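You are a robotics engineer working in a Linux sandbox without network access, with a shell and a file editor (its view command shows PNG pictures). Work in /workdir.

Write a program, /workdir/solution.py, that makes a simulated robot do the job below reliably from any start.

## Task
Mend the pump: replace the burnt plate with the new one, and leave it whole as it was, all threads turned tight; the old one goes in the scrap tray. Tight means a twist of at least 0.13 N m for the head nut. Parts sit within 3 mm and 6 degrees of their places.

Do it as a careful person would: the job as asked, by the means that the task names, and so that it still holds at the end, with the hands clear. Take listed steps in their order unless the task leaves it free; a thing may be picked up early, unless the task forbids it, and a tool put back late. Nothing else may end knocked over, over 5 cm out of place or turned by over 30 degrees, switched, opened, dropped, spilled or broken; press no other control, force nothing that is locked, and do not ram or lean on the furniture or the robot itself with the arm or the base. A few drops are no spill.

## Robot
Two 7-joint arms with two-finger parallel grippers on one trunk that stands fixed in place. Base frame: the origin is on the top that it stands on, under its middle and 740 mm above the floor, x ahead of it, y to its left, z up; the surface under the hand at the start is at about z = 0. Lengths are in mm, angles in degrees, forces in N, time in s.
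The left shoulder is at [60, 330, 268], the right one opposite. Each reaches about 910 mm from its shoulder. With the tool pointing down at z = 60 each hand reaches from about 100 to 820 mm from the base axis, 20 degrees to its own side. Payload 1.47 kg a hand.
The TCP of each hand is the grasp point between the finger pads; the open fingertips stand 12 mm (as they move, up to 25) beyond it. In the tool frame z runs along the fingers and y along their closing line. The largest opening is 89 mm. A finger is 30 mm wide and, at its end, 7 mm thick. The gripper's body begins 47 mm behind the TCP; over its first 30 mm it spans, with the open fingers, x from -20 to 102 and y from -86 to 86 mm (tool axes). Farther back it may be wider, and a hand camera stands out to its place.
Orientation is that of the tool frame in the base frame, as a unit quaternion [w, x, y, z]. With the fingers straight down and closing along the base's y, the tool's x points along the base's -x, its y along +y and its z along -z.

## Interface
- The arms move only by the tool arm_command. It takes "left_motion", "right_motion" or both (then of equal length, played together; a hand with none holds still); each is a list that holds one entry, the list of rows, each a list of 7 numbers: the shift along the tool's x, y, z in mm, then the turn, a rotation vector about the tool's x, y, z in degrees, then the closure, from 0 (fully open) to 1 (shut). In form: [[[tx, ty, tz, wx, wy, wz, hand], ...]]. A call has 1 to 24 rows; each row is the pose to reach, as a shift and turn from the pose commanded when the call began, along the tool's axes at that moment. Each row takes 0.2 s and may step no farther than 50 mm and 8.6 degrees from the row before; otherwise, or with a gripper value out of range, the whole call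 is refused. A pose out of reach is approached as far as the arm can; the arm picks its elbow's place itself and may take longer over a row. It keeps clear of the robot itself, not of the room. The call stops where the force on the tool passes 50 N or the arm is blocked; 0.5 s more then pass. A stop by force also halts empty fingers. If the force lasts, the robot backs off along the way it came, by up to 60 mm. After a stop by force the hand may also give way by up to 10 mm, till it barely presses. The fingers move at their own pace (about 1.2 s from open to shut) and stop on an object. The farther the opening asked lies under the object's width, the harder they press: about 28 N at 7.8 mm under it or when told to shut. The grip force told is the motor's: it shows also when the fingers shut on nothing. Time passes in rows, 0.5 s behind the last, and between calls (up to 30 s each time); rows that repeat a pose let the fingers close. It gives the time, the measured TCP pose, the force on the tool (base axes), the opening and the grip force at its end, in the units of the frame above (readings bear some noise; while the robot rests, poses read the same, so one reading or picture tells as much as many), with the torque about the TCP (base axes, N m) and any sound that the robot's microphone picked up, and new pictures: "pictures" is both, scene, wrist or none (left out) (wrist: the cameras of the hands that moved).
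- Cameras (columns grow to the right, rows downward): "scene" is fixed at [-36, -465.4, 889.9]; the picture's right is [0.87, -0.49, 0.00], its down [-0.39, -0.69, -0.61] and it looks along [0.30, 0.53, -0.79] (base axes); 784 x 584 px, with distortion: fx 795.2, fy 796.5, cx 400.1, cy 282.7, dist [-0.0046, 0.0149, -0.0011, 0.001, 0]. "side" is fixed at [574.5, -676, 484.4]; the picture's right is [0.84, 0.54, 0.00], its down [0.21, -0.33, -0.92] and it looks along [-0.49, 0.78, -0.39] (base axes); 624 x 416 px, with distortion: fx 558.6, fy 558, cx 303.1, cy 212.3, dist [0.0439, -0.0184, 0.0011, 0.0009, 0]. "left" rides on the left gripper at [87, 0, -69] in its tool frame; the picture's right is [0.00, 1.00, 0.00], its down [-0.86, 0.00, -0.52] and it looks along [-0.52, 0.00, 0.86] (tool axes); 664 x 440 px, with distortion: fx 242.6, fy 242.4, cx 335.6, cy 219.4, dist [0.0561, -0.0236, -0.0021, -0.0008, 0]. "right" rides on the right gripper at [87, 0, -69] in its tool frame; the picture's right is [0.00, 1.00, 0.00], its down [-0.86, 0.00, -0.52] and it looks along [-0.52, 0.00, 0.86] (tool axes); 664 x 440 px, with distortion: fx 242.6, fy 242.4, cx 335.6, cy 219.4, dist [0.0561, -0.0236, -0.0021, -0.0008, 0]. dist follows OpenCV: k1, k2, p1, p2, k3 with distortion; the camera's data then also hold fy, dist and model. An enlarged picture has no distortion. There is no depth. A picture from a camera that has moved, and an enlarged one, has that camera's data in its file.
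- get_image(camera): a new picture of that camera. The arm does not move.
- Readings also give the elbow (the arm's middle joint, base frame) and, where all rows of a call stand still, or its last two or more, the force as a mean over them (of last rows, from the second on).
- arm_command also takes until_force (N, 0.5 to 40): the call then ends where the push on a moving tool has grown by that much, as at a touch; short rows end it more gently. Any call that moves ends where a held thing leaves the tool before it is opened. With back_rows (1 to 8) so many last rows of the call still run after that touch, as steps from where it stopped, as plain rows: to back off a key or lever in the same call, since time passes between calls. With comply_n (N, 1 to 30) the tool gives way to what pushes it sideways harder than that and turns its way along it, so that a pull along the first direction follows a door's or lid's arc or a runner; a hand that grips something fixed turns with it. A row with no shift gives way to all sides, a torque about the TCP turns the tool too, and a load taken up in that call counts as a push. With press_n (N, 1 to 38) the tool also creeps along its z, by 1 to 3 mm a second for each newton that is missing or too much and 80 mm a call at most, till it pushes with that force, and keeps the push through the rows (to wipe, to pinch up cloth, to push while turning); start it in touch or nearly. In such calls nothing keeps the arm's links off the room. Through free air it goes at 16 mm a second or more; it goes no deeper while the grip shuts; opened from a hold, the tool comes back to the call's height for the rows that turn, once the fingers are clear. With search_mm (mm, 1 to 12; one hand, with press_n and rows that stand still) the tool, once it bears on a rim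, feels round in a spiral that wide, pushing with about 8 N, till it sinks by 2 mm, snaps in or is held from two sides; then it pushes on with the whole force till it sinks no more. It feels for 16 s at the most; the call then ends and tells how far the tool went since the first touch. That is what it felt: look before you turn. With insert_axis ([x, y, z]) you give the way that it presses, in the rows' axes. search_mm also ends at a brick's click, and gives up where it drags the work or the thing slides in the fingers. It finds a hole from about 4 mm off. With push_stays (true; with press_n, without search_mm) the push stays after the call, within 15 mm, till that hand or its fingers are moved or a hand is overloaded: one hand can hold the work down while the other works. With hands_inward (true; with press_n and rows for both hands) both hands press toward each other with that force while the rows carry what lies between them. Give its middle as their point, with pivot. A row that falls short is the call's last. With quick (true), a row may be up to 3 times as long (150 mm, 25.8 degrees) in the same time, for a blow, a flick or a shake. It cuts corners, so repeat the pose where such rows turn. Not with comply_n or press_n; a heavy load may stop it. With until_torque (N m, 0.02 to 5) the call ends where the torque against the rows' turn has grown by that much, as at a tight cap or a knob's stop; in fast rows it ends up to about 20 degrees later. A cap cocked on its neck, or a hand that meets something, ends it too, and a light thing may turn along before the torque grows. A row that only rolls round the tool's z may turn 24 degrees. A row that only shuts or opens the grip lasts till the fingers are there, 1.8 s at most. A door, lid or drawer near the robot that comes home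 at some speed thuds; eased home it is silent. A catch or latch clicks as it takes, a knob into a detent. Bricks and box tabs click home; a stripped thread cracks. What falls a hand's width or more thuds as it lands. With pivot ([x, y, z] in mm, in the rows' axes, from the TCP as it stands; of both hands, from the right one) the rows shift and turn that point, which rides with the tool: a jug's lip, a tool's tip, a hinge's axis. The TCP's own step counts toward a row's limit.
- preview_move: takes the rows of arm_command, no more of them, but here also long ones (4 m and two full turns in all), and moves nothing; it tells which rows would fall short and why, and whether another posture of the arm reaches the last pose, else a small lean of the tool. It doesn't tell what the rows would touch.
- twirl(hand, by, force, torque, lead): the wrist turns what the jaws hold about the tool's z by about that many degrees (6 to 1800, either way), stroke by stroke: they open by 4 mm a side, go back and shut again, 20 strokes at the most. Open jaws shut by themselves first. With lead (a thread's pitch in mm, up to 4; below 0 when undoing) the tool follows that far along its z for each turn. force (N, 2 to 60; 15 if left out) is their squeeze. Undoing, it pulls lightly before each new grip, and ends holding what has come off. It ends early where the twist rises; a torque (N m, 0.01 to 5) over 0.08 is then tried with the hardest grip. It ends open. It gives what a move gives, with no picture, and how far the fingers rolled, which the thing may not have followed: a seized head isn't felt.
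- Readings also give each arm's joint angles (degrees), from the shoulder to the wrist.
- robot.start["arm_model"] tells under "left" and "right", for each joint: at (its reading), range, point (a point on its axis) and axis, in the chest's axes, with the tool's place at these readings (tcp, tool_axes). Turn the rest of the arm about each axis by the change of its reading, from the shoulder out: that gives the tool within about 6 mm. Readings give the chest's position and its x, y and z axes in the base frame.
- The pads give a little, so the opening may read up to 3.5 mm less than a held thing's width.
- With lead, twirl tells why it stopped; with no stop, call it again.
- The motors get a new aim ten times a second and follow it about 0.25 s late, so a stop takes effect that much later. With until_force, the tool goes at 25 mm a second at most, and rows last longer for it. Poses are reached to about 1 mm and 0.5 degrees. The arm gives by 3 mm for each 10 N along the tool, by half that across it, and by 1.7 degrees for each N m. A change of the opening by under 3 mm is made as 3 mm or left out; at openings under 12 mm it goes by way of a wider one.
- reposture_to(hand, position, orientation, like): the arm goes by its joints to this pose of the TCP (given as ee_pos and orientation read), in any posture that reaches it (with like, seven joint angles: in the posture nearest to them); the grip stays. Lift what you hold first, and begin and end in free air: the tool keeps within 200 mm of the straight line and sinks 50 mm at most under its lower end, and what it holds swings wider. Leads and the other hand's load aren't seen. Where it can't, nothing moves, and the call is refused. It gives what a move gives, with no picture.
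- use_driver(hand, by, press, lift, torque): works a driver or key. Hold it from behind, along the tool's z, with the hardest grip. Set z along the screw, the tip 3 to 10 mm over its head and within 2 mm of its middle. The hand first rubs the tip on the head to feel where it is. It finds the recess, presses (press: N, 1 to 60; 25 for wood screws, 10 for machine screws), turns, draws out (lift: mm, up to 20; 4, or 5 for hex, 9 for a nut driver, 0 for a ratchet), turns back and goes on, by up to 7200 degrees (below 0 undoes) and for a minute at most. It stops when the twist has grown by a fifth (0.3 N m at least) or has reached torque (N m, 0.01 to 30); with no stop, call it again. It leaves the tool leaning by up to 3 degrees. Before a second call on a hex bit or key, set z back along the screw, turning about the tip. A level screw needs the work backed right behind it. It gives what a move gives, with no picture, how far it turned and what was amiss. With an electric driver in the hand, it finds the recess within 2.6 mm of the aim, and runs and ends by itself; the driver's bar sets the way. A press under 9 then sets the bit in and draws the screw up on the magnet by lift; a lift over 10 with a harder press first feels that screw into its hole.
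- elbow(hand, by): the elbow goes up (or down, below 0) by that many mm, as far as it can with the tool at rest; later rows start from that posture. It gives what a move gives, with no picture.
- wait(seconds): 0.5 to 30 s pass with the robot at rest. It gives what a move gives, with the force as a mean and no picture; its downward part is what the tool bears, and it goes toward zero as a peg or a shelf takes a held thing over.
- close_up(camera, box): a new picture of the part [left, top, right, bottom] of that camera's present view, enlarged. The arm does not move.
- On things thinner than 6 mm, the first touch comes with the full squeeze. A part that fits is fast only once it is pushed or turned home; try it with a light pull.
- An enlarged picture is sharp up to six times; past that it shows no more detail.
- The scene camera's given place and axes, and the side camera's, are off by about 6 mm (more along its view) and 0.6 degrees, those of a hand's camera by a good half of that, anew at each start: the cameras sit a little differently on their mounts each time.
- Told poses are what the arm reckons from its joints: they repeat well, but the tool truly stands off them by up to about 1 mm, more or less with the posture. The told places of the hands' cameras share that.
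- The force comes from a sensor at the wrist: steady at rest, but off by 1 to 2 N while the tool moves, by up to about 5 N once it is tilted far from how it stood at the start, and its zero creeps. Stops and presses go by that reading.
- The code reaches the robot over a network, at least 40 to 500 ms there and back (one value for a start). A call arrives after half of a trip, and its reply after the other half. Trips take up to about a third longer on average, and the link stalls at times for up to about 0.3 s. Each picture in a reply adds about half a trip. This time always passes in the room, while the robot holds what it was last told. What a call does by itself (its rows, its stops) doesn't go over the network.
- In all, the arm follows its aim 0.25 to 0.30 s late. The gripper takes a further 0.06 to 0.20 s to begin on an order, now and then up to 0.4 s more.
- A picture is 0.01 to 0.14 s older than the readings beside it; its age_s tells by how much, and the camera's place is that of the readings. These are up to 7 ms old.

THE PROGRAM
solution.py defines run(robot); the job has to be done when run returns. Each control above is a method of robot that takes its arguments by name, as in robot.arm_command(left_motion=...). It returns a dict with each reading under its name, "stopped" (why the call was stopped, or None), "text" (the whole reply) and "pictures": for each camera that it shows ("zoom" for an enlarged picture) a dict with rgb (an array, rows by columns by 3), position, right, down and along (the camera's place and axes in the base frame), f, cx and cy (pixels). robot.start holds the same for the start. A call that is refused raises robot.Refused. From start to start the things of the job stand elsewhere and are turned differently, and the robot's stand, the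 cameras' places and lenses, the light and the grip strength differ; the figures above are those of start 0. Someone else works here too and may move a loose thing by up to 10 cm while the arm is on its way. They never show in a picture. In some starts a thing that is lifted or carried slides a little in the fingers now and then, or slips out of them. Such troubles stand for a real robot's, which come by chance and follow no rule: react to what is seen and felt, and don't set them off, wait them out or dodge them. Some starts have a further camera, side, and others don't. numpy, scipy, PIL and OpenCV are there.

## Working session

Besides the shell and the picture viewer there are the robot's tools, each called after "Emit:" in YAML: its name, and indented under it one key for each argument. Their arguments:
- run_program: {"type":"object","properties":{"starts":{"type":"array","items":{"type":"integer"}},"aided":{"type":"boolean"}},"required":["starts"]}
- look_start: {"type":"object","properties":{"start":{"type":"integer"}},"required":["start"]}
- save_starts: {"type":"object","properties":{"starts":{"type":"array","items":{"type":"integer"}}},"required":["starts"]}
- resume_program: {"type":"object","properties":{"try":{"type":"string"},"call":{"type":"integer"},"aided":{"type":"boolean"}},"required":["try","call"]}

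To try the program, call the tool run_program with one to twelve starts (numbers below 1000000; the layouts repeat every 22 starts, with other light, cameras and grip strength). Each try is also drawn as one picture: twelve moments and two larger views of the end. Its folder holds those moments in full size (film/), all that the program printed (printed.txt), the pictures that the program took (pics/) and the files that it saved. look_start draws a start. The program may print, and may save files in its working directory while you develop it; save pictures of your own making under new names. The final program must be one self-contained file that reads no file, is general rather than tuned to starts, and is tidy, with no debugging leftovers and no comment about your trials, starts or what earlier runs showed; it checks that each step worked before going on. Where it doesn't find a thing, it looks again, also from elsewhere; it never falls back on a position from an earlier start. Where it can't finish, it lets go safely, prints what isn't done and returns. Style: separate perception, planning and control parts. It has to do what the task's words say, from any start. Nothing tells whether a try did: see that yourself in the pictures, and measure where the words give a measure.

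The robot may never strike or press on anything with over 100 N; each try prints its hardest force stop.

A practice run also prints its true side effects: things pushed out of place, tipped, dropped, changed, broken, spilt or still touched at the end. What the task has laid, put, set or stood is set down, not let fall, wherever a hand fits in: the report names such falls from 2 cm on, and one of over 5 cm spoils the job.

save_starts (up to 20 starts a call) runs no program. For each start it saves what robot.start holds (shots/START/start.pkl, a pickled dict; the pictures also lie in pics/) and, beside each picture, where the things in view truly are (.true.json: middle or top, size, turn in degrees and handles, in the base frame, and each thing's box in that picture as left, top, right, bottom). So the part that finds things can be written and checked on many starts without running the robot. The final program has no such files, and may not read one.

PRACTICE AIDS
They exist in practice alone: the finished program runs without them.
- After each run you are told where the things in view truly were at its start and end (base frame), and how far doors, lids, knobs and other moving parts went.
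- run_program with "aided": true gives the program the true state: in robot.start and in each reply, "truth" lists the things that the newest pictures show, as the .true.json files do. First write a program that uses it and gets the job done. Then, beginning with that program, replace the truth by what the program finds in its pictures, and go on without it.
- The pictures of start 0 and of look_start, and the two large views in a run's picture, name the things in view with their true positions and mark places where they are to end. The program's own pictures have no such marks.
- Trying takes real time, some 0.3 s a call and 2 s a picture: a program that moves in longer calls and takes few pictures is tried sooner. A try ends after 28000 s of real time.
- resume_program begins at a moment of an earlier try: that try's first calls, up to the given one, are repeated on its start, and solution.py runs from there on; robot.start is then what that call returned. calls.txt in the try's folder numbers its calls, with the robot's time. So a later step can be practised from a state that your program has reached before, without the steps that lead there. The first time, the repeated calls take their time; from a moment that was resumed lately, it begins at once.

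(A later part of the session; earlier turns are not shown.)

Emit:
run_program:
  starts: [23,24,29,33,36,30,57,64]
  aided: true

```text
start 23: the program ran to its end; ended at 344 s after 158 calls; force stops 0; side effects: none; picture: runs/028_start23/film.png
truly, at the start (base frame, mm): new plate middle [104.0, -653.0, 5.0], turned -36.0 degrees; finned cylinder head middle [200.0, -470.0, 106.0], turned -90.0 degrees; red air shroud middle [200.0, -470.0, 133.0], turned -90.0 degrees; head nut middle [167.0, -423.0, 133.0], turned -90.0 degrees; head nut middle [233.0, -423.0, 133.0], turned -90.0 degrees; head nut middle [167.0, -517.0, 133.0], turned -90.0 degrees; head nut middle [233.0, -517.0, 133.0], turned -90.0 degrees; burnt plate middle [200.0, -470.0, 85.0], turned -90.0 degrees; scrap top [170.0, -162.0, 4.0], turned -80.0 degrees; red-handled valve middle [266.0, 39.0, 38.0], turned -90.0 degrees; push-in gauge middle [217.0, 39.0, 32.0], turned -90.0 degrees; push-in coupler middle [272.0, 93.0, 40.0], turned -90.0 degrees; white flow valve middle [211.0, 93.0, 35.0], turned -90.0 degrees; bronze silencer middle [162.0, 39.0, 36.0], turned -90.0 degrees; push-in coupler middle [272.0, 147.0, 40.0], turned -90.0 degrees; black end cap middle [162.0, 93.0, 23.0], turned -90.0 degrees
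truly, at the end (base frame, mm): new plate middle [174.0, -693.0, 5.0], turned -37.0 degrees; finned cylinder head middle [200.0, -470.0, 106.0], turned -90.0 degrees; red air shroud middle [200.0, -470.0, 133.0], turned -90.0 degrees; head nut middle [290.0, -321.0, 8.0], turned -20.0 degrees; head nut middle [233.0, -423.0, 133.0], turned -90.0 degrees; head nut middle [167.0, -517.0, 133.0], turned -90.0 degrees; head nut middle [233.0, -517.0, 133.0], turned -90.0 degrees; burnt plate middle [200.0, -470.0, 85.0], turned -90.0 degrees; scrap top [170.0, -162.0, 4.0], turned -80.0 degrees
FAILED 0 the jaws did not close on it ([174, -693, 5], -37, 0)

start 24: the program ran to its end; ended at 640 s after 299 calls; force stops 0; side effects: none; picture: runs/028_start24/film.png
truly, at the start (base frame, mm): new plate middle [138.0, -533.0, 5.0], turned -85.0 degrees; finned cylinder head middle [250.0, -420.0, 106.0], turned -90.0 degrees; red air shroud middle [250.0, -420.0, 133.0], turned -90.0 degrees; head nut middle [217.0, -373.0, 133.0], turned -90.0 degrees; head nut middle [283.0, -373.0, 133.0], turned -90.0 degrees; head nut middle [217.0, -467.0, 133.0], turned -90.0 degrees; head nut middle [283.0, -467.0, 133.0], turned -90.0 degrees; burnt plate middle [250.0, -420.0, 85.0], turned -90.0 degrees; scrap top [191.0, -170.0, 4.0], turned -57.0 degrees; red-handled valve middle [315.0, 89.0, 38.0], turned -90.0 degrees; pump leaflet middle [508.0, -234.0, 133.0], turned -93.0 degrees; push-in gauge middle [267.0, 89.0, 32.0], turned -90.0 degrees; push-in coupler middle [322.0, 143.0, 40.0], turned -90.0 degrees; bronze silencer middle [212.0, 89.0, 36.0], turned -90.0 degrees; white flow valve middle [261.0, 143.0, 35.0], turned -90.0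 degrees; push-in coupler middle [322.0, 197.0, 40.0], turned -90.0 degrees
truly, at the end (base frame, mm): new plate middle [279.0, -90.0, 17.0], turned 107.0 degrees; finned cylinder head middle [250.0, -420.0, 106.0], turned -90.0 degrees; red air shroud middle [250.0, -420.0, 133.0], turned -90.0 degrees; head nut middle [327.0, -250.0, 8.0], turned -2.0 degrees; head nut middle [283.0, -373.0, 133.0], turned -90.0 degrees; head nut middle [217.0, -467.0, 133.0], turned -90.0 degrees; head nut middle [283.0, -467.0, 133.0], turned -90.0 degrees; burnt plate middle [250.0, -420.0, 85.0], turned -90.0 degrees; scrap top [190.0, -171.0, 4.0], turned -57.0 degrees
dropped 0 ([333, -205, 16], -70, 14)
Looking for the new plate.
While bringing the new plate aside: the arm fell short of a pose.
Looking for the new plate.
  -> ([340, -127, 5], -69, 0) 36 calls
dropped 1 ([277, -93, 17], 105, 12)
Looking for the new plate.
While bringing the new plate aside: the arm fell short of a pose.
While bringing the new plate aside: the arm fell short of a pose.
While bringing the new plate aside: the arm fell short of a pose.
While bringing the new plate aside: the arm fell short of a pose.
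While bringing the new plate aside: the arm fell short of a pose.
FAILED 1 it did not work after several tries ([279, -90, 17], 107, 12)

start 29: the program ran to its end; ended at 829 s after 433 calls; force stops 1, the hardest at 50 N; side effects: none; picture: runs/028_start29/film.png
truly, at the start (base frame, mm): new plate middle [321.0, -645.0, 5.0], turned 104.0 degrees; finned cylinder head middle [200.0, -470.0, 106.0], turned -90.0 degrees; red air shroud middle [200.0, -470.0, 133.0], turned -90.0 degrees; head nut middle [167.0, -423.0, 133.0], turned -90.0 degrees; head nut middle [233.0, -423.0, 133.0], turned -90.0 degrees; head nut middle [167.0, -517.0, 133.0], turned -90.0 degrees; head nut middle [233.0, -517.0, 133.0], turned -90.0 degrees; burnt plate middle [200.0, -470.0, 85.0], turned -90.0 degrees; scrap top [182.0, -203.0, 4.0], turned -89.0 degrees; red-handled valve middle [265.0, 39.0, 38.0], turned -90.0 degrees; push-in gauge middle [217.0, 39.0, 32.0], turned -90.0 degrees; push-in coupler middle [272.0, 93.0, 40.0], turned -90.0 degrees; white flow valve middle [211.0, 93.0, 35.0], turned -90.0 degrees; push-in coupler middle [272.0, 147.0, 40.0], turned -90.0 degrees; bronze silencer middle [162.0, 39.0, 36.0], turned -90.0 degrees; black end cap middle [162.0, 93.0, 23.0], turned -90.0 degrees
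truly, at the end (base frame, mm): new plate middle [174.0, -628.0, 5.0], turned 138.0 degrees; finned cylinder head middle [200.0, -470.0, 106.0], turned -90.0 degrees; red air shroud middle [200.0, -470.0, 133.0], turned -90.0 degrees; head nut middle [298.0, -328.0, 8.0], turned -25.0 degrees; head nut middle [233.0, -423.0, 133.0], turned -90.0 degrees; head nut middle [167.0, -517.0, 133.0], turned -90.0 degrees; head nut middle [233.0, -517.0, 133.0], turned -90.0 degrees; burnt plate middle [200.0, -470.0, 85.0], turned -90.0 degrees; scrap top [182.0, -203.0, 4.0], turned -89.0 degrees
While bringing the first nut aside: it did not come to rest at the right height.
Looking for the first nut.
dropped 0 ([305, -292, 16], -178, 11)
Looking for the new plate.
  -> ([323, -269, 5], -173, 0) 16 calls
dropped 1 ([266, -230, 22], 81, 19)
Looking for the new plate.
  -> ([366, -546, 5], -30, 0) 29 calls
dropped 2 ([174, -628, 5], 138, 180)
Looking for the new plate.
While bringing the new plate aside: the new plate is not to be found.
Looking for the new plate.
While bringing the new plate aside: the new plate is not to be found.
Looking for the new plate.
While bringing the new plate aside: the new plate is not to be found.
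Looking for the new plate.
While bringing the new plate aside: the new plate is not to be found.
Looking for the new plate.
While bringing the new plate aside: the new plate is not to be found.
FAILED 2 it did not work after several tries ([174, -628, 5], 138, 180)

start 33: the program ran to its end; ended at 781 s after 396 calls; force stops 1, the hardest at 50 N; side effects: none; picture: runs/028_start33/film.png
truly, at the start (base frame, mm): new plate middle [258.0, -471.0, 5.0], turned 38.0 degrees; finned cylinder head middle [250.0, -270.0, 106.0], turned -90.0 degrees; red air shroud middle [250.0, -270.0, 133.0], turned -90.0 degrees; head nut middle [217.0, -223.0, 133.0], turned -90.0 degrees; head nut middle [283.0, -223.0, 133.0], turned -90.0 degrees; head nut middle [217.0, -317.0, 133.0], turned -90.0 degrees; head nut middle [283.0, -317.0, 133.0], turned -90.0 degrees; burnt plate middle [250.0, -270.0, 85.0], turned -90.0 degrees; scrap top [207.0, 92.0, 4.0], turned -125.0 degrees; pump leaflet middle [507.0, -66.0, 133.0], turned -107.0 degrees; scrap tray middle [207.0, 92.0, 11.0], turned -125.0 degrees; red-handled valve middle [315.0, 239.0, 38.0], turned -90.0 degrees; push-in gauge middle [267.0, 239.0, 32.0], turned -90.0 degrees; bronze silencer middle [212.0, 239.0, 36.0], turned -90.0 degrees; push-in coupler middle [322.0, 293.0, 40.0], turned -90.0 degrees; white flow valve middle [261.0, 293.0, 35.0], turned -90.0 degrees
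truly, at the end (base frame, mm): new plate middle [283.0, 130.0, 27.0], turned 125.0 degrees; finned cylinder head middle [250.0, -270.0, 106.0], turned -90.0 degrees; red air shroud middle [250.0, -270.0, 133.0], turned -90.0 degrees; head nut middle [324.0, -106.0, 8.0], turned -91.0 degrees; head nut middle [283.0, -223.0, 133.0], turned -90.0 degrees; head nut middle [217.0, -317.0, 133.0], turned -90.0 degrees; head nut middle [283.0, -317.0, 133.0], turned -90.0 degrees; burnt plate middle [250.0, -270.0, 85.0], turned -90.0 degrees; scrap top [207.0, 92.0, 4.0], turned -125.0 degrees
dropped 0 ([288, -122, 10], 126, 4)
Looking for the new plate.
While bringing the new plate aside: the arm fell short of a pose.
  -> ([281, -117, 5], 126, 0) 27 calls
dropped 1 ([283, 130, 27], 125, 0)
Looking for the new plate.
Looking for the new plate.
While bringing the new plate aside: the new plate is not to be found.
Looking for the new plate.
While bringing the new plate aside: the new plate is not to be found.
Looking for the new plate.
While bringing the new plate aside: the new plate is not to be found.
Looking for the new plate.
Looking for the new plate.
Looking for the new plate.
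While bringing the new plate aside: the new plate is not to be found.
FAILED 1 it did not work after several tries ([283, 130, 27], 125, 0)

start 36: the program ran to its end; ended at 824 s after 427 calls; force stops 0; side effects: none; picture: runs/028_start36/film.png
truly, at the start (base frame, mm): new plate middle [269.0, -348.0, 5.0], turned 173.0 degrees; finned cylinder head middle [200.0, -170.0, 106.0], turned -90.0 degrees; red air shroud middle [200.0, -170.0, 133.0], turned -90.0 degrees; head nut middle [167.0, -123.0, 133.0], turned -90.0 degrees; head nut middle [233.0, -123.0, 133.0], turned -90.0 degrees; head nut middle [167.0, -217.0, 133.0], turned -90.0 degrees; head nut middle [233.0, -217.0, 133.0], turned -90.0 degrees; burnt plate middle [200.0, -170.0, 85.0], turned -90.0 degrees; scrap top [201.0, 109.0, 4.0], turned -92.0 degrees; pump leaflet middle [491.0, -39.0, 133.0], turned -91.0 degrees; scrap tray middle [201.0, 109.0, 11.0], turned -92.0 degrees
truly, at the end (base frame, mm): 
dropped 0 ([328, -63, 17], -125, 11)
Looking for the new plate.
  -> ([321, -305, 5], -120, 0) 26 calls
dropped 1 ([322, 141, 18], -144, 10)
Looking for the new plate.
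  -> ([337, -306, 5], 150, 0) 29 calls
dropped 2 []
Looking for the new plate.
While bringing the new plate aside: the new plate is not to be found.
Looking for the new plate.
While bringing the new plate aside: the new plate is not to be found.
Looking for the new plate.
While bringing the new plate aside: the new plate is not to be found.
Looking for the new plate.
While bringing the new plate aside: the new plate is not to be found.
Looking for the new plate.
While bringing the new plate aside: the new plate is not to be found.
FAILED 2 it did not work after several tries []

start 30: the program ran to its end; ended at 824 s after 418 calls; force stops 0; side effects: none; picture: runs/028_start30/film.png
truly, at the start (base frame, mm): new plate middle [344.0, -382.0, 5.0], turned -114.0 degrees; finned cylinder head middle [200.0, -170.0, 106.0], turned -90.0 degrees; red air shroud middle [200.0, -170.0, 133.0], turned -90.0 degrees; head nut middle [167.0, -123.0, 133.0], turned -90.0 degrees; head nut middle [233.0, -123.0, 133.0], turned -90.0 degrees; head nut middle [167.0, -217.0, 133.0], turned -90.0 degrees; head nut middle [233.0, -217.0, 133.0], turned -90.0 degrees; burnt plate middle [200.0, -170.0, 85.0], turned -90.0 degrees; scrap top [150.0, 159.0, 4.0], turned -106.0 degrees; pump leaflet middle [553.0, -190.0, 133.0], turned -90.0 degrees
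truly, at the end (base frame, mm): new plate middle [47.0, -143.0, 5.0], turned -32.0 degrees; finned cylinder head middle [200.0, -170.0, 106.0], turned -90.0 degrees; red air shroud middle [200.0, -170.0, 133.0], turned -90.0 degrees; head nut middle [289.0, -20.0, 8.0], turned -90.0 degrees; head nut middle [233.0, -123.0, 133.0], turned -90.0 degrees; head nut middle [167.0, -217.0, 133.0], turned -90.0 degrees; head nut middle [233.0, -217.0, 133.0], turned -90.0 degrees; burnt plate middle [200.0, -170.0, 85.0], turned -90.0 degrees; scrap top [150.0, 159.0, 4.0], turned -106.0 degrees
dropped 0 ([257, -17, 16], -149, 9)
Looking for the new plate.
  -> ([365, -94, 5], -120, 0) 26 calls
dropped 1 ([272, 216, 19], 149, 13)
Looking for the new plate.
While bringing the new plate aside: the arm fell short of a pose.
While bringing the new plate aside: the arm was stopped on its way.
Looking for the new plate.
  -> ([332, 139, 5], 163, 0) 29 calls
dropped 2 ([47, -143, 5], -32, 180)
Looking for the new plate.
While bringing the new plate aside: the new plate is not to be found.
Looking for the new plate.
While bringing the new plate aside: the new plate is not to be found.
Looking for the new plate.
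While bringing the new plate aside: the new plate is not to be found.
Looking for the new plate.
While bringing the new plate aside: the new plate is not to be found.
Looking for the new plate.
While bringing the new plate aside: the new plate is not to be found.
FAILED 2 it did not work after several tries ([47, -143, 5], -32, 180)

start 57: the program ran to its end; ended at 649 s after 438 calls; force stops 0; side effects: none; picture: runs/028_start57/film.png
truly, at the start (base frame, mm): new plate middle [368.0, -191.0, 5.0], turned -58.0 degrees; finned cylinder head middle [250.0, -220.0, 106.0], turned -90.0 degrees; red air shroud middle [250.0, -220.0, 133.0], turned -90.0 degrees; head nut middle [217.0, -173.0, 133.0], turned -90.0 degrees; head nut middle [283.0, -173.0, 133.0], turned -90.0 degrees; head nut middle [217.0, -267.0, 133.0], turned -90.0 degrees; head nut middle [283.0, -267.0, 133.0], turned -90.0 degrees; burnt plate middle [250.0, -220.0, 85.0], turned -90.0 degrees; scrap top [167.0, 55.0, 4.0], turned -106.0 degrees; pump leaflet middle [573.0, -77.0, 133.0], turned -88.0 degrees; scrap tray middle [167.0, 55.0, 11.0], turned -106.0 degrees
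truly, at the end (base frame, mm): new plate middle [233.0, 100.0, 27.0], turned -31.0 degrees; finned cylinder head middle [250.0, -220.0, 106.0], turned -90.0 degrees; red air shroud middle [250.0, -220.0, 133.0], turned -90.0 degrees; head nut middle [310.0, -55.0, 8.0], turned -91.0 degrees; head nut middle [283.0, -173.0, 133.0], turned -90.0 degrees; head nut middle [217.0, -267.0, 133.0], turned -90.0 degrees; head nut middle [283.0, -267.0, 133.0], turned -90.0 degrees; burnt plate middle [250.0, -220.0, 85.0], turned -90.0 degrees; scrap top [167.0, 55.0, 4.0], turned -106.0 degrees
dropped 0 ([320, -83, 17], 72, 13)
Looking for the new plate.
  -> ([400, -326, 5], -30, 0) 26 calls
dropped 1 ([233, 100, 27], -31, 0)
Looking for the new plate.
Looking for the new plate.
While bringing the new plate aside: the new plate is not to be found.
Looking for the new plate.
While bringing the new plate aside: the new plate is not to be found.
Looking for the new plate.
While bringing the new plate aside: the new plate is not to be found.
Looking for the new plate.
While bringing the new plate aside: the new plate is not to be found.
Looking for the new plate.
While bringing the new plate aside: the new plate is not to be found.
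FAILED 1 it did not work after several tries ([233, 100, 27], -31, 0)

start 64: the program ran to its end; ended at 471 s after 259 calls; force stops 0; side effects: none; picture: runs/028_start64/film.png
truly, at the start (base frame, mm): new plate middle [270.0, -376.0, 5.0], turned 50.0 degrees; finned cylinder head middle [250.0, -220.0, 106.0], turned -90.0 degrees; red air shroud middle [250.0, -220.0, 133.0], turned -90.0 degrees; head nut middle [217.0, -173.0, 133.0], turned -90.0 degrees; head nut middle [283.0, -173.0, 133.0], turned -90.0 degrees; head nut middle [217.0, -267.0, 133.0], turned -90.0 degrees; head nut middle [283.0, -267.0, 133.0], turned -90.0 degrees; burnt plate middle [250.0, -220.0, 85.0], turned -90.0 degrees; scrap top [299.0, 127.0, 4.0], turned -89.0 degrees; pump leaflet middle [545.0, -81.0, 133.0], turned -105.0 degrees; scrap tray middle [299.0, 127.0, 11.0], turned -89.0 degrees
truly, at the end (base frame, mm): new plate middle [170.0, -285.0, 11.0], turned 104.0 degrees; finned cylinder head middle [250.0, -220.0, 106.0], turned -90.0 degrees; red air shroud middle [250.0, -220.0, 133.0], turned -90.0 degrees; head nut middle [155.0, -52.0, 10.0], turned 114.0 degrees; head nut middle [283.0, -173.0, 133.0], turned -90.0 degrees; head nut middle [217.0, -267.0, 133.0], turned -90.0 degrees; head nut middle [283.0, -267.0, 133.0], turned -90.0 degrees; burnt plate middle [250.0, -220.0, 85.0], turned -90.0 degrees; scrap top [299.0, 127.0, 4.0], turned -89.0 degrees
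dropped 0 ([152, -38, 15], 10, 12)
Looking for the new plate.
Looking for the new plate.
  -> ([138, 69, 5], 46, 0) 21 calls
dropped 1 ([191, 207, 19], 23, 12)
Looking for the new plate.
  -> ([340, -40, 5], 0, 0) 26 calls
dropped 2 ([170, -285, 11], 104, 8)
Looking for the new plate.
While bringing the new plate aside: the arm cannot reach there.
While bringing the new plate aside: the arm cannot reach there.
While bringing the new plate aside: the arm cannot reach there.
While bringing the new plate aside: the arm cannot reach there.
While bringing the new plate aside: the arm cannot reach there.
FAILED 2 it did not work after several tries ([170, -285, 11], 104, 8)
```

```bash
cd /workdir; for s in 29 33 30; do python3 dev/v.py 028_start$s s | grep -E "limit|blocked|left the|fell" | cut -c1-170; done; f() { awk -v k=$2 '/^DROPPED/{n++} n==k' runs/028_start$1/log.txt | grep -E "^[0-9]+ arm|^>> drag|<< (grasp|drag)|SETBACK in carry" | sed -E 's/ +/ /g; s/array//g; s/ T \[[^]]*\]//; s/, /,/g' | cut -c1-200 | sed -n "$3p"; }; echo == 24; f 24 2 1,22
```

```text
138  [9.6 -0.1 47.4 0.1 -0.1 0.2 0.9] {uf: 8.0} p [304.3,-320.1,54.8] hd 59.7 F [0.1,0.2,0.6] Tz 0.0 w 8.9 ez 561 ['STOP 4: the held thing left the tool']
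173 3.9] hd 125.0 F [0.4,0.1,0.8] Tz -0.03 w 14.8 ez 556 ['STOP 6: the force on the tool passed its limit at 50 N (the readings are from after the stop)']
141 !! SETBACK in drag the arm fell short of a pose
152 ,35.9] hd 46.0 F [-1.6,-0.5,4.0] Tz 0.0 w 9.2 ez 565 ['STOP 4: the force on the tool passed its limit at 50 N (the readings are from after the stop)']
182 !! SETBACK in drag the arm fell short of a pose
183  [-325.4 -130.9 -211.3 -13.9 1.7 13.1 0.9] p [406.4,197.6,34.8] hd 69.5 F [-0.1,0.4,-0.2] Tz 0.0 w 9.2 ez 438 ['STOP 3: the held thing left the tool']
== 24
227 arm r t514 18 [ 0.2 0.4 -186.1 0.1 0.1 -111.9 0. ] p [246.2,-115.8,330.7] hd 49.1 F [-0.3,-0.4,0.0] w 88.9 J [63,-39,-10,133,-6,85,7] ez 529 
<< grasp 13.1 ('right',([-13.71,0. ,28.11,180. ,160. ]))
>> drag new plate
<< drag 5.4
>> drag new plate
232 arm r t521 12 [ 96.8 -10.3 185.4 2.6 -11.7 3.9 0.9] p [301.8,-35.2,145.5] hd 45.4 F [-0.4,-0.5,0.1] w 9.4 J [62,-2,-12,132,3,62,2] ez 563 
236 arm r t524 1 [-0.2 0. 0. -0. -0.4 0.2 0.9] p [301.8,-35.3,145.4] hd 45.5 F [-0.3,-0.5,0.1] w 9.4 J [62,-1,-13,131,3,62,2] ez 562 
237 arm r t529 11 [ 21.5 4.6 100.7 0.1 0.1 0.1 0.9] {'until_force': 8.0} p [302.2,-35.6,42.1] hd 45.5 F [-0.4,-0.3,0.1] w 9.4 J [65,12,-15,136,9,45,-3] ez 545 
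238 arm r t531 6 [1.6 0.1 8.6 0.1 0.1 0.1 0.9] {'until_force': 4.0} p [302.0,-35.7,36.4] hd 45.5 F [-0.4,-0.6,0.7] w 9.4 J [64,12,-15,136,9,44,-3] ez 543 ["stopped in row 6 (right hand): the force on 
239 arm r t533 6 [ 42.5 -25. -8.1 -0. -0. 0. 0.9] {'press_n': 10.0} p [312.8,11.2,27.7] hd 45.2 F [-1.3,-4.8,7.1] w 9.4 J [65,20,-13,127,11,46,-1] ez 526 
!! SETBACK in carry the arm fell short of a pose
240 arm r t537 16 [-169.4 10.3 -201.7 -3.1 12. -8.5 0.9] p [238.4,-90.5,257.9] hd 53.2 F [-0.2,-0.4,0.1] w 9.4 J [66,-36,-10,144,-6,72,6] ez 534 
<< grasp 13.1 ('right',([-13.71,0. ,28.11,180. ,160. ]))
>> drag new plate
<< drag 5.4
>> drag new plate
243 arm r t542 8 [ 81. 18.3 113.4 3.1 -12.2 8.1 0.9] p [302.4,-34.6,144.7] hd 45.7 F [-0.3,-0.6,0.0] w 9.4 J [64,-1,-15,131,3,62,2] ez 562 
247 arm r t546 1 [-0.4 0. 0.1 0.3 0.3 0.2 0.9] p [301.5,-35.8,145.3] hd 45.4 F [-0.3,-0.5,0.1] w 9.4 J [64,-2,-15,132,4,62,2] ez 563 
248 arm r t550 11 [ 21.9 4.9 100.5 -0.4 -0.2 -0.2 0.9] {'until_force': 8.0} p [302.3,-35.7,42.2] hd 45.5 F [-0.3,-0.5,-0.1] w 9.4 J [62,11,-13,136,8,45,-3] ez 545 
249 arm r t552 6 [ 2.2 -0.3 8.6 -0. 0.1 -0.1 0.9] {'until_force': 4.0} p [302.2,-34.7,36.5] hd 45.5 F [-0.5,-0.6,-0.1] w 9.4 J [65,12,-16,136,10,44,-4] ez 543 ["stopped in row 6 (right hand): the forc
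250 arm r t554 6 [ 42.6 -25. -7.9 -0. 0. -0. 0.9] {'press_n': 10.0} p [312.9,12.0,27.7] hd 45.7 F [-1.1,-2.1,2.4] w 9.4 J [66,20,-14,127,12,46,-2] ez 526 
!! SETBACK in carry the arm fell short of a pose
```

```bash
cd /workdir; wc -l src/*.py; cat src/1_models.py; cat dev/ed.py; cat dev/build.sh
```

```text
  280 src/1_models.py
  417 src/2_perception.py
  454 src/3_planning.py
  170 src/4_control.py
  559 src/5_job.py
 1880 total
"""Mends the pump: takes it apart, swaps the burnt valve plate for the new one and builds it up again.

Lengths are in mm, angles in degrees, forces in N. A pose is a 4 x 4 matrix in the base frame. A part's own
frame lies in the middle of its underside, with x along its length and z up.
"""
import math
from dataclasses import dataclass, replace
from functools import cached_property, lru_cache
from itertools import product
from typing import Callable

import cv2
import numpy as np
from scipy.optimize import least_squares
from scipy.spatial.transform import Rotation


# ======================================================================================================
# Geometry
# ======================================================================================================

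def frame(position=(0.0, 0.0, 0.0), yaw=0.0, pitch=0.0):
    """The pose at a position that is turned by yaw about z and then by pitch about its own y."""
    cy, sy = math.cos(math.radians(yaw)), math.sin(math.radians(yaw))
    cp, sp = math.cos(math.radians(pitch)), math.sin(math.radians(pitch))
    return np.array([[cy * cp, -sy, cy * sp, position[0]],
                     [sy * cp, cy, sy * sp, position[1]],
                     [-sp, 0.0, cp, position[2]],
                     [0.0, 0.0, 0.0, 1.0]])


def step_pose(step):
    """The pose for six numbers: a shift and a rotation vector."""
    pose = np.eye(4)
    pose[:3, :3] = Rotation.from_rotvec(step[3:], degrees=True).as_matrix()
    pose[:3, 3] = step[:3]
    return pose


def step_between(start, goal):
    """The shift and rotation vector, in the axes of start, that lead to goal."""
    change = np.linalg.solve(start, goal)
    return np.r_[change[:3, 3], Rotation.from_matrix(change[:3, :3]).as_rotvec(degrees=True)]


def transform(pose, points):
    return np.asarray(points, float) @ pose[:3, :3].T + pose[:3, 3]


def raised(pose, height):
    return frame((0.0, 0.0, height)) @ pose


def yaw_of(pose):
    return math.degrees(math.atan2(pose[1, 0], pose[0, 0]))


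def upright(pose):
    return frame(pose[:3, 3], yaw_of(pose))


def laid_flat(pose):
    return frame((*pose[:2, 3], 0.0), yaw_of(pose))


def leans(pose):
    return pose[2, 2] < math.cos(math.radians(3.0))


def distance(pose, other):
    """How far two poses lie apart, seen from above."""
    return float(np.linalg.norm(pose[:2, 3] - other[:2, 3]))


def wrap(angle, period=360.0):
    return (angle + period / 2) % period - period / 2


def lattice(x, y, z, spacing):
    """Points that fill a box, given by its three ranges."""
    axes = [np.linspace(a, b, math.ceil(abs(b - a) / spacing) + 1) for a, b in (x, y, z)]
    return np.stack(np.meshgrid(*axes), -1).reshape(-1, 3)


# ======================================================================================================
# What the things and the robot look like
# ======================================================================================================

STUDS = np.array([(47.0, 33.0), (-47.0, -33.0), (47.0, -33.0), (-47.0, 33.0)])    # in crosswise order
STUD_TOP = 136.5
THREAD_PITCH = 1.5
PLATE_SEAT, HEAD_SEAT, SHROUD_SEAT, NUT_SEAT = 80.0, 90.0, 122.0, 125.0
TRAY_FLOOR = 4.0
TRAY_INSIDE = np.array([82.0, 64.5])      # half its length and half its width

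# An edge point is a row (x, y, z, normal x, normal y, side); the side says from where it can be seen.
ANY_SIDE, FAR_SIDE, NEAR_SIDE = 0, -1, 1


def arc(centre, radius, z, side=ANY_SIDE, span=(0.0, 360.0)):
    count = round(math.radians(span[1] - span[0]) * radius)
    angles = np.radians(np.linspace(*span, count, endpoint=False))
    normals = np.c_[np.cos(angles), np.sin(angles)]
    return np.c_[centre + radius * normals, np.full(count, z), normals, np.full(count, side)]


def circle(radius, z):
    return arc((0.0, 0.0), radius, z)[:, :3]


def line(start, end, z, side=ANY_SIDE):
    """A straight edge whose normal points to its right."""
    along = np.subtract(end, start, dtype=float)
    length = np.linalg.norm(along)
    points = start + np.outer(np.linspace(0.08, 0.92, math.ceil(length / 2)), along)
    return np.c_[points, np.tile([z, along[1] / length, -along[0] / length, side], (len(points), 1))]


def rectangle(x, y, z):
    corners = [(x[0], y[0]), (x[1], y[0]), (x[1], y[1]), (x[0], y[1])]
    return np.vstack([line(a, b, z) for a, b in zip(corners, corners[1:] + corners[:1])])


def fourfold(rows):
    """Edge points or plain points together with their mirror images about x and y."""
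    signs = [np.array([sx, sy, 1, sx, sy, 1])[:rows.shape[1]] for sx, sy in product((1, -1), (1, -1))]
    return np.vstack([rows * sign for sign in signs])


def flange_sides(z, side):
    return fourfold(np.vstack([line((59, 0), (59, 28), z, side), line((32, 26), (0, 26), z, side)]))


def flange_edges(thickness):
    """The edges of a flat part with four bored lugs."""
    edges = [fourfold(arc(STUDS[0], 5.75, thickness))]
    for z, side in ((thickness, FAR_SIDE), (0.0, NEAR_SIDE)):
        edges += [flange_sides(z, side), fourfold(arc(STUDS[0], 12.5, z, side, (-5.0, 190.0)))]
    return np.vstack(edges)


def slot_edges(z):
    return np.vstack([rectangle((x - 1.6, x + 1.6), (-11, 11), z) for x in (-12, -4, 4, 12)])


def nut_edges(centre, z, bore):
    return np.vstack([arc(centre, bore, z), arc(centre, 8.22, z)])


def area(x, y, z):
    return fourfold(lattice(x, y, (z, z), 3.0))


def flange_blocks(height):
    return [((0, 59), (0, 26), height), ((35, 59), (21, 45), height)]


@dataclass(eq=False)
class Shape:
    """A kind of thing: how to know it in a picture, the room that it takes and how it is gripped."""
    edges: np.ndarray
    patches: dict                 # colour name -> level points that have this colour
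    blocks: list                  # (x range, y range, height) in one quarter; the others mirror it
    period: float = 180.0         # the turn from one way to grip it to the next
    width: float = 0.0            # between the faces that are gripped
    tip_height: float = 0.0       # of the fingertips over its underside
    play: float = 0.0             # how far the grip may lie off its middle

    @property
    def height(self):
        return max(block[2] for block in self.blocks)

    @property
    def radius(self):
        return max(math.hypot(x[1], y[1]) for x, y, _ in self.blocks)

    @property
    def opening(self):
        """To which the jaws are set to come round it or to leave it."""
        return self.width + min(20.0, 0.65 * self.width)

    @cached_property
    def underside(self):
        return np.vstack([fourfold(lattice(x, y, (0, 0), 7.0)) for x, y, _ in self.blocks])

    def lowest(self, pose):
        """The height of its lowest point at a pose."""
        return float(transform(pose, self.underside)[:, 2].min())

    @cached_property
    def outline(self):
        """Points on its underside and on its top."""
        return np.vstack([fourfold(lattice(x, y, (0, z), 200.0)) for x, y, z in self.blocks] + [self.underside])


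NUT = Shape(
    edges=nut_edges((0, 0), 15.0, 5.75),
    patches={'bore': circle(3.0, 15.0)},
    blocks=[((0, 10), (0, 10), 15.0)], period=30.0, width=17.0, tip_height=4.4, play=10.0)
UPTURNED_NUT = replace(NUT, width=19.0)
LYING_NUT = replace(NUT, blocks=[((0, 8), (0, 10), 19.0)], width=17.5, tip_height=1.8)     # its flange to +x
TUMBLED_NUTS = (UPTURNED_NUT, LYING_NUT)
NUT_SHAPES = (NUT, *TUMBLED_NUTS)
SHROUD = Shape(
    edges=np.vstack([flange_edges(3.0), slot_edges(22.0)]),
    patches={'red': area((38, 56), (0, 22), 3.0)},
    blocks=flange_blocks(3.0) + [((0, 20), (0, 17), 22.0)], width=34.0, tip_height=6.0, play=4.0)
HEAD = Shape(
    edges=np.vstack([fourfold(arc(STUDS[0], radius, 32.0)) for radius in (5.75, 12.0)]
                    + [rectangle((x - 1.5, x + 1.5), (-25, 25), 32.0) for x in range(-28, 29, 8)]),
    patches={'grey': fourfold(arc(STUDS[0], 9.0, 32.0)[:, :3])},
    blocks=flange_blocks(32.0) + [((59, 65), (0, 9), 18.0)], width=52.0, tip_height=6.4, play=8.0)
NEW_PLATE = Shape(
    edges=np.vstack([flange_edges(10.0), fourfold(rectangle((9, 42), (6.5, 15.5), 10.0))]),
    patches={'blue': area((18, 39), (9, 13), 10.0), 'grey': area((0, 54), (0, 3), 10.0)},
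    blocks=flange_blocks(10.0), width=52.0, tip_height=1.8, play=12.0)
BURNT_PLATE = Shape(
    edges=np.vstack([flange_edges(10.0), fourfold(rectangle((9, 24), (6.5, 15.5), 10.0))]),
    patches={'dark': area((0, 54), (0, 22), 10.0)},
    blocks=flange_blocks(10.0), width=52.0, tip_height=1.8, play=12.0)
TRAY = Shape(
    edges=rectangle((-85, 85), (-67.5, 67.5), 22.0),
    patches={'orange': np.vstack([area((66, 80), (0, 62), 22.0), area((0, 66), (50, 62), 22.0)])},
    blocks=[((0, 85), (64, 68), 22.0), ((81, 85), (0, 68), 22.0), ((0, 85), (0, 68), TRAY_FLOOR)])
PUMP = Shape(
    edges=np.vstack([nut_edges(stud, 140.0, 5.3) for stud in STUDS]
                    + [slot_edges(144.0), flange_sides(125.0, FAR_SIDE)]),
    patches={'red': area((38, 56), (0, 18), 125.0)},
    blocks=[((0, 83), (0, 52), 8.0), ((66, 78), (36, 48), 14.0), ((0, 78), (0, 32), 66.0),
            ((42, 52), (28, 38), STUD_TOP)] + flange_blocks(PLATE_SEAT))

NUT_FLANGE = np.vstack([circle(10.5, 0.0), circle(10.5, 1.6)])
NUT_HEXAGON = np.vstack([transform(frame(yaw=yaw), [(9.8, 0.0, 1.6), (9.8, 0.0, 14.2), (8.6, 0.0, 15.0)])
                         for yaw in range(0, 360, 60)])
# The ways in which a nut can rest: the shape that it then has, that shape's turn, and the nut's pose in it.
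NUT_ATTITUDES = ([(NUT, yaw, frame()) for yaw in range(-30, 30, 15)]
                 + [(UPTURNED_NUT, 0, frame((0.0, 0.0, 15.0), roll, 180.0)) for roll in range(0, 60, 15)]
                 + [(LYING_NUT, yaw, frame((7.0, 0.0, 10.5), 0.0, -tilt) @ frame(yaw=roll))
                    for yaw in range(0, 360, 10) for tilt, roll in ((98.0, 30.0), (91.0, 45.0))])


@dataclass(eq=False)
class Thing:
    name: str
    shape: Shape
    pose: np.ndarray              # where it was last known to rest
    seat: np.ndarray = None       # where it belongs on the pump
    fitted: bool = False          # whether it sits there now
    lost: bool = False            # whether it has left that place and has not been seen since


BASES = {'left': np.array([60.0, 330.0]), 'right': np.array([60.0, -330.0])}
OUTWARD = {'left': 1.0, 'right': -1.0}        # along y
SHOULDER_HEIGHT = 268.0
WRIST_LENGTH, WRIST_OFFSET = 247.0, 76.0      # from the TCP back to the wrist, and from there aside
MAST = [((0.0, 0.0), 62.0, 140.0), ((-25.0, 0.0), 30.0, 600.0)]      # upright cylinders: centre, radius, top
FULL_OPENING = 89.0
FINGER_HALF_WIDTH = 15.0
POINTING_DOWN = np.diag([1.0, -1.0, -1.0, 1.0])


def fingertip_reach(opening):
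    """How far the fingertips stand beyond the TCP."""
    return float(np.interp(opening, (5, 20, 40, 55, 70, 89), (24.9, 25.4, 24.3, 22.1, 18.9, 12.4)))


@lru_cache
def gripper_points(opening):
    """Points that fill the hand, in the tool frame."""
    half, tip = opening / 2, fingertip_reach(opening)
    boxes = [((-15, 15), (half, half + 8), (tip, tip - 20)),
             ((-15, 15), (half, half + 14), (tip - 25, tip - 40)),
             ((-15, 15), (half + 10, half + 24), (-22, -38)),
             ((-18, 18), (half + 20, half + 42), (-47, -77)),
             ((-22, 32), (0, 50), (-45, -45)),
             ((-57, -30), (0, 18), (-79, -118)),
             ((75, 112), (0, 15), (-60, -100))]
    side = np.vstack([lattice(*box, 8.0) for box in boxes])
    wrist = [circle(radius, z)[::8] for radius, z in ((42, -110), (42, -160), (55, -215))]
    return np.vstack([side, side * [1, -1, 1]] + wrist)
C='/workdir/src/4_control.py'; J='/workdir/src/5_job.py'; P='/workdir/src/3_planning.py'; M='/workdir/src/1_models.py'; V='/workdir/src/2_perception.py'
def sub(path, a, b):
    s=open(path).read(); assert s.count(a)==1, (path,s.count(a),a); open(path,'w').write(s.replace(a,b))
def between(path, a, b, new):
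    """replace from the start of a up to the start of b"""
    s=open(path).read(); assert s.count(a)==1,(s.count(a),a); i=s.index(a); j=s.index(b,i+1) if b else len(s)
    open(path,'w').write(s[:i]+new+s[j:])
cd /workdir; cat src/[0-9]*.py > dev/sol.py; cp dev/sol.py solution.py; [ -n "$1" ] && cat "$@" >> solution.py; python3 -c "import solution"
```

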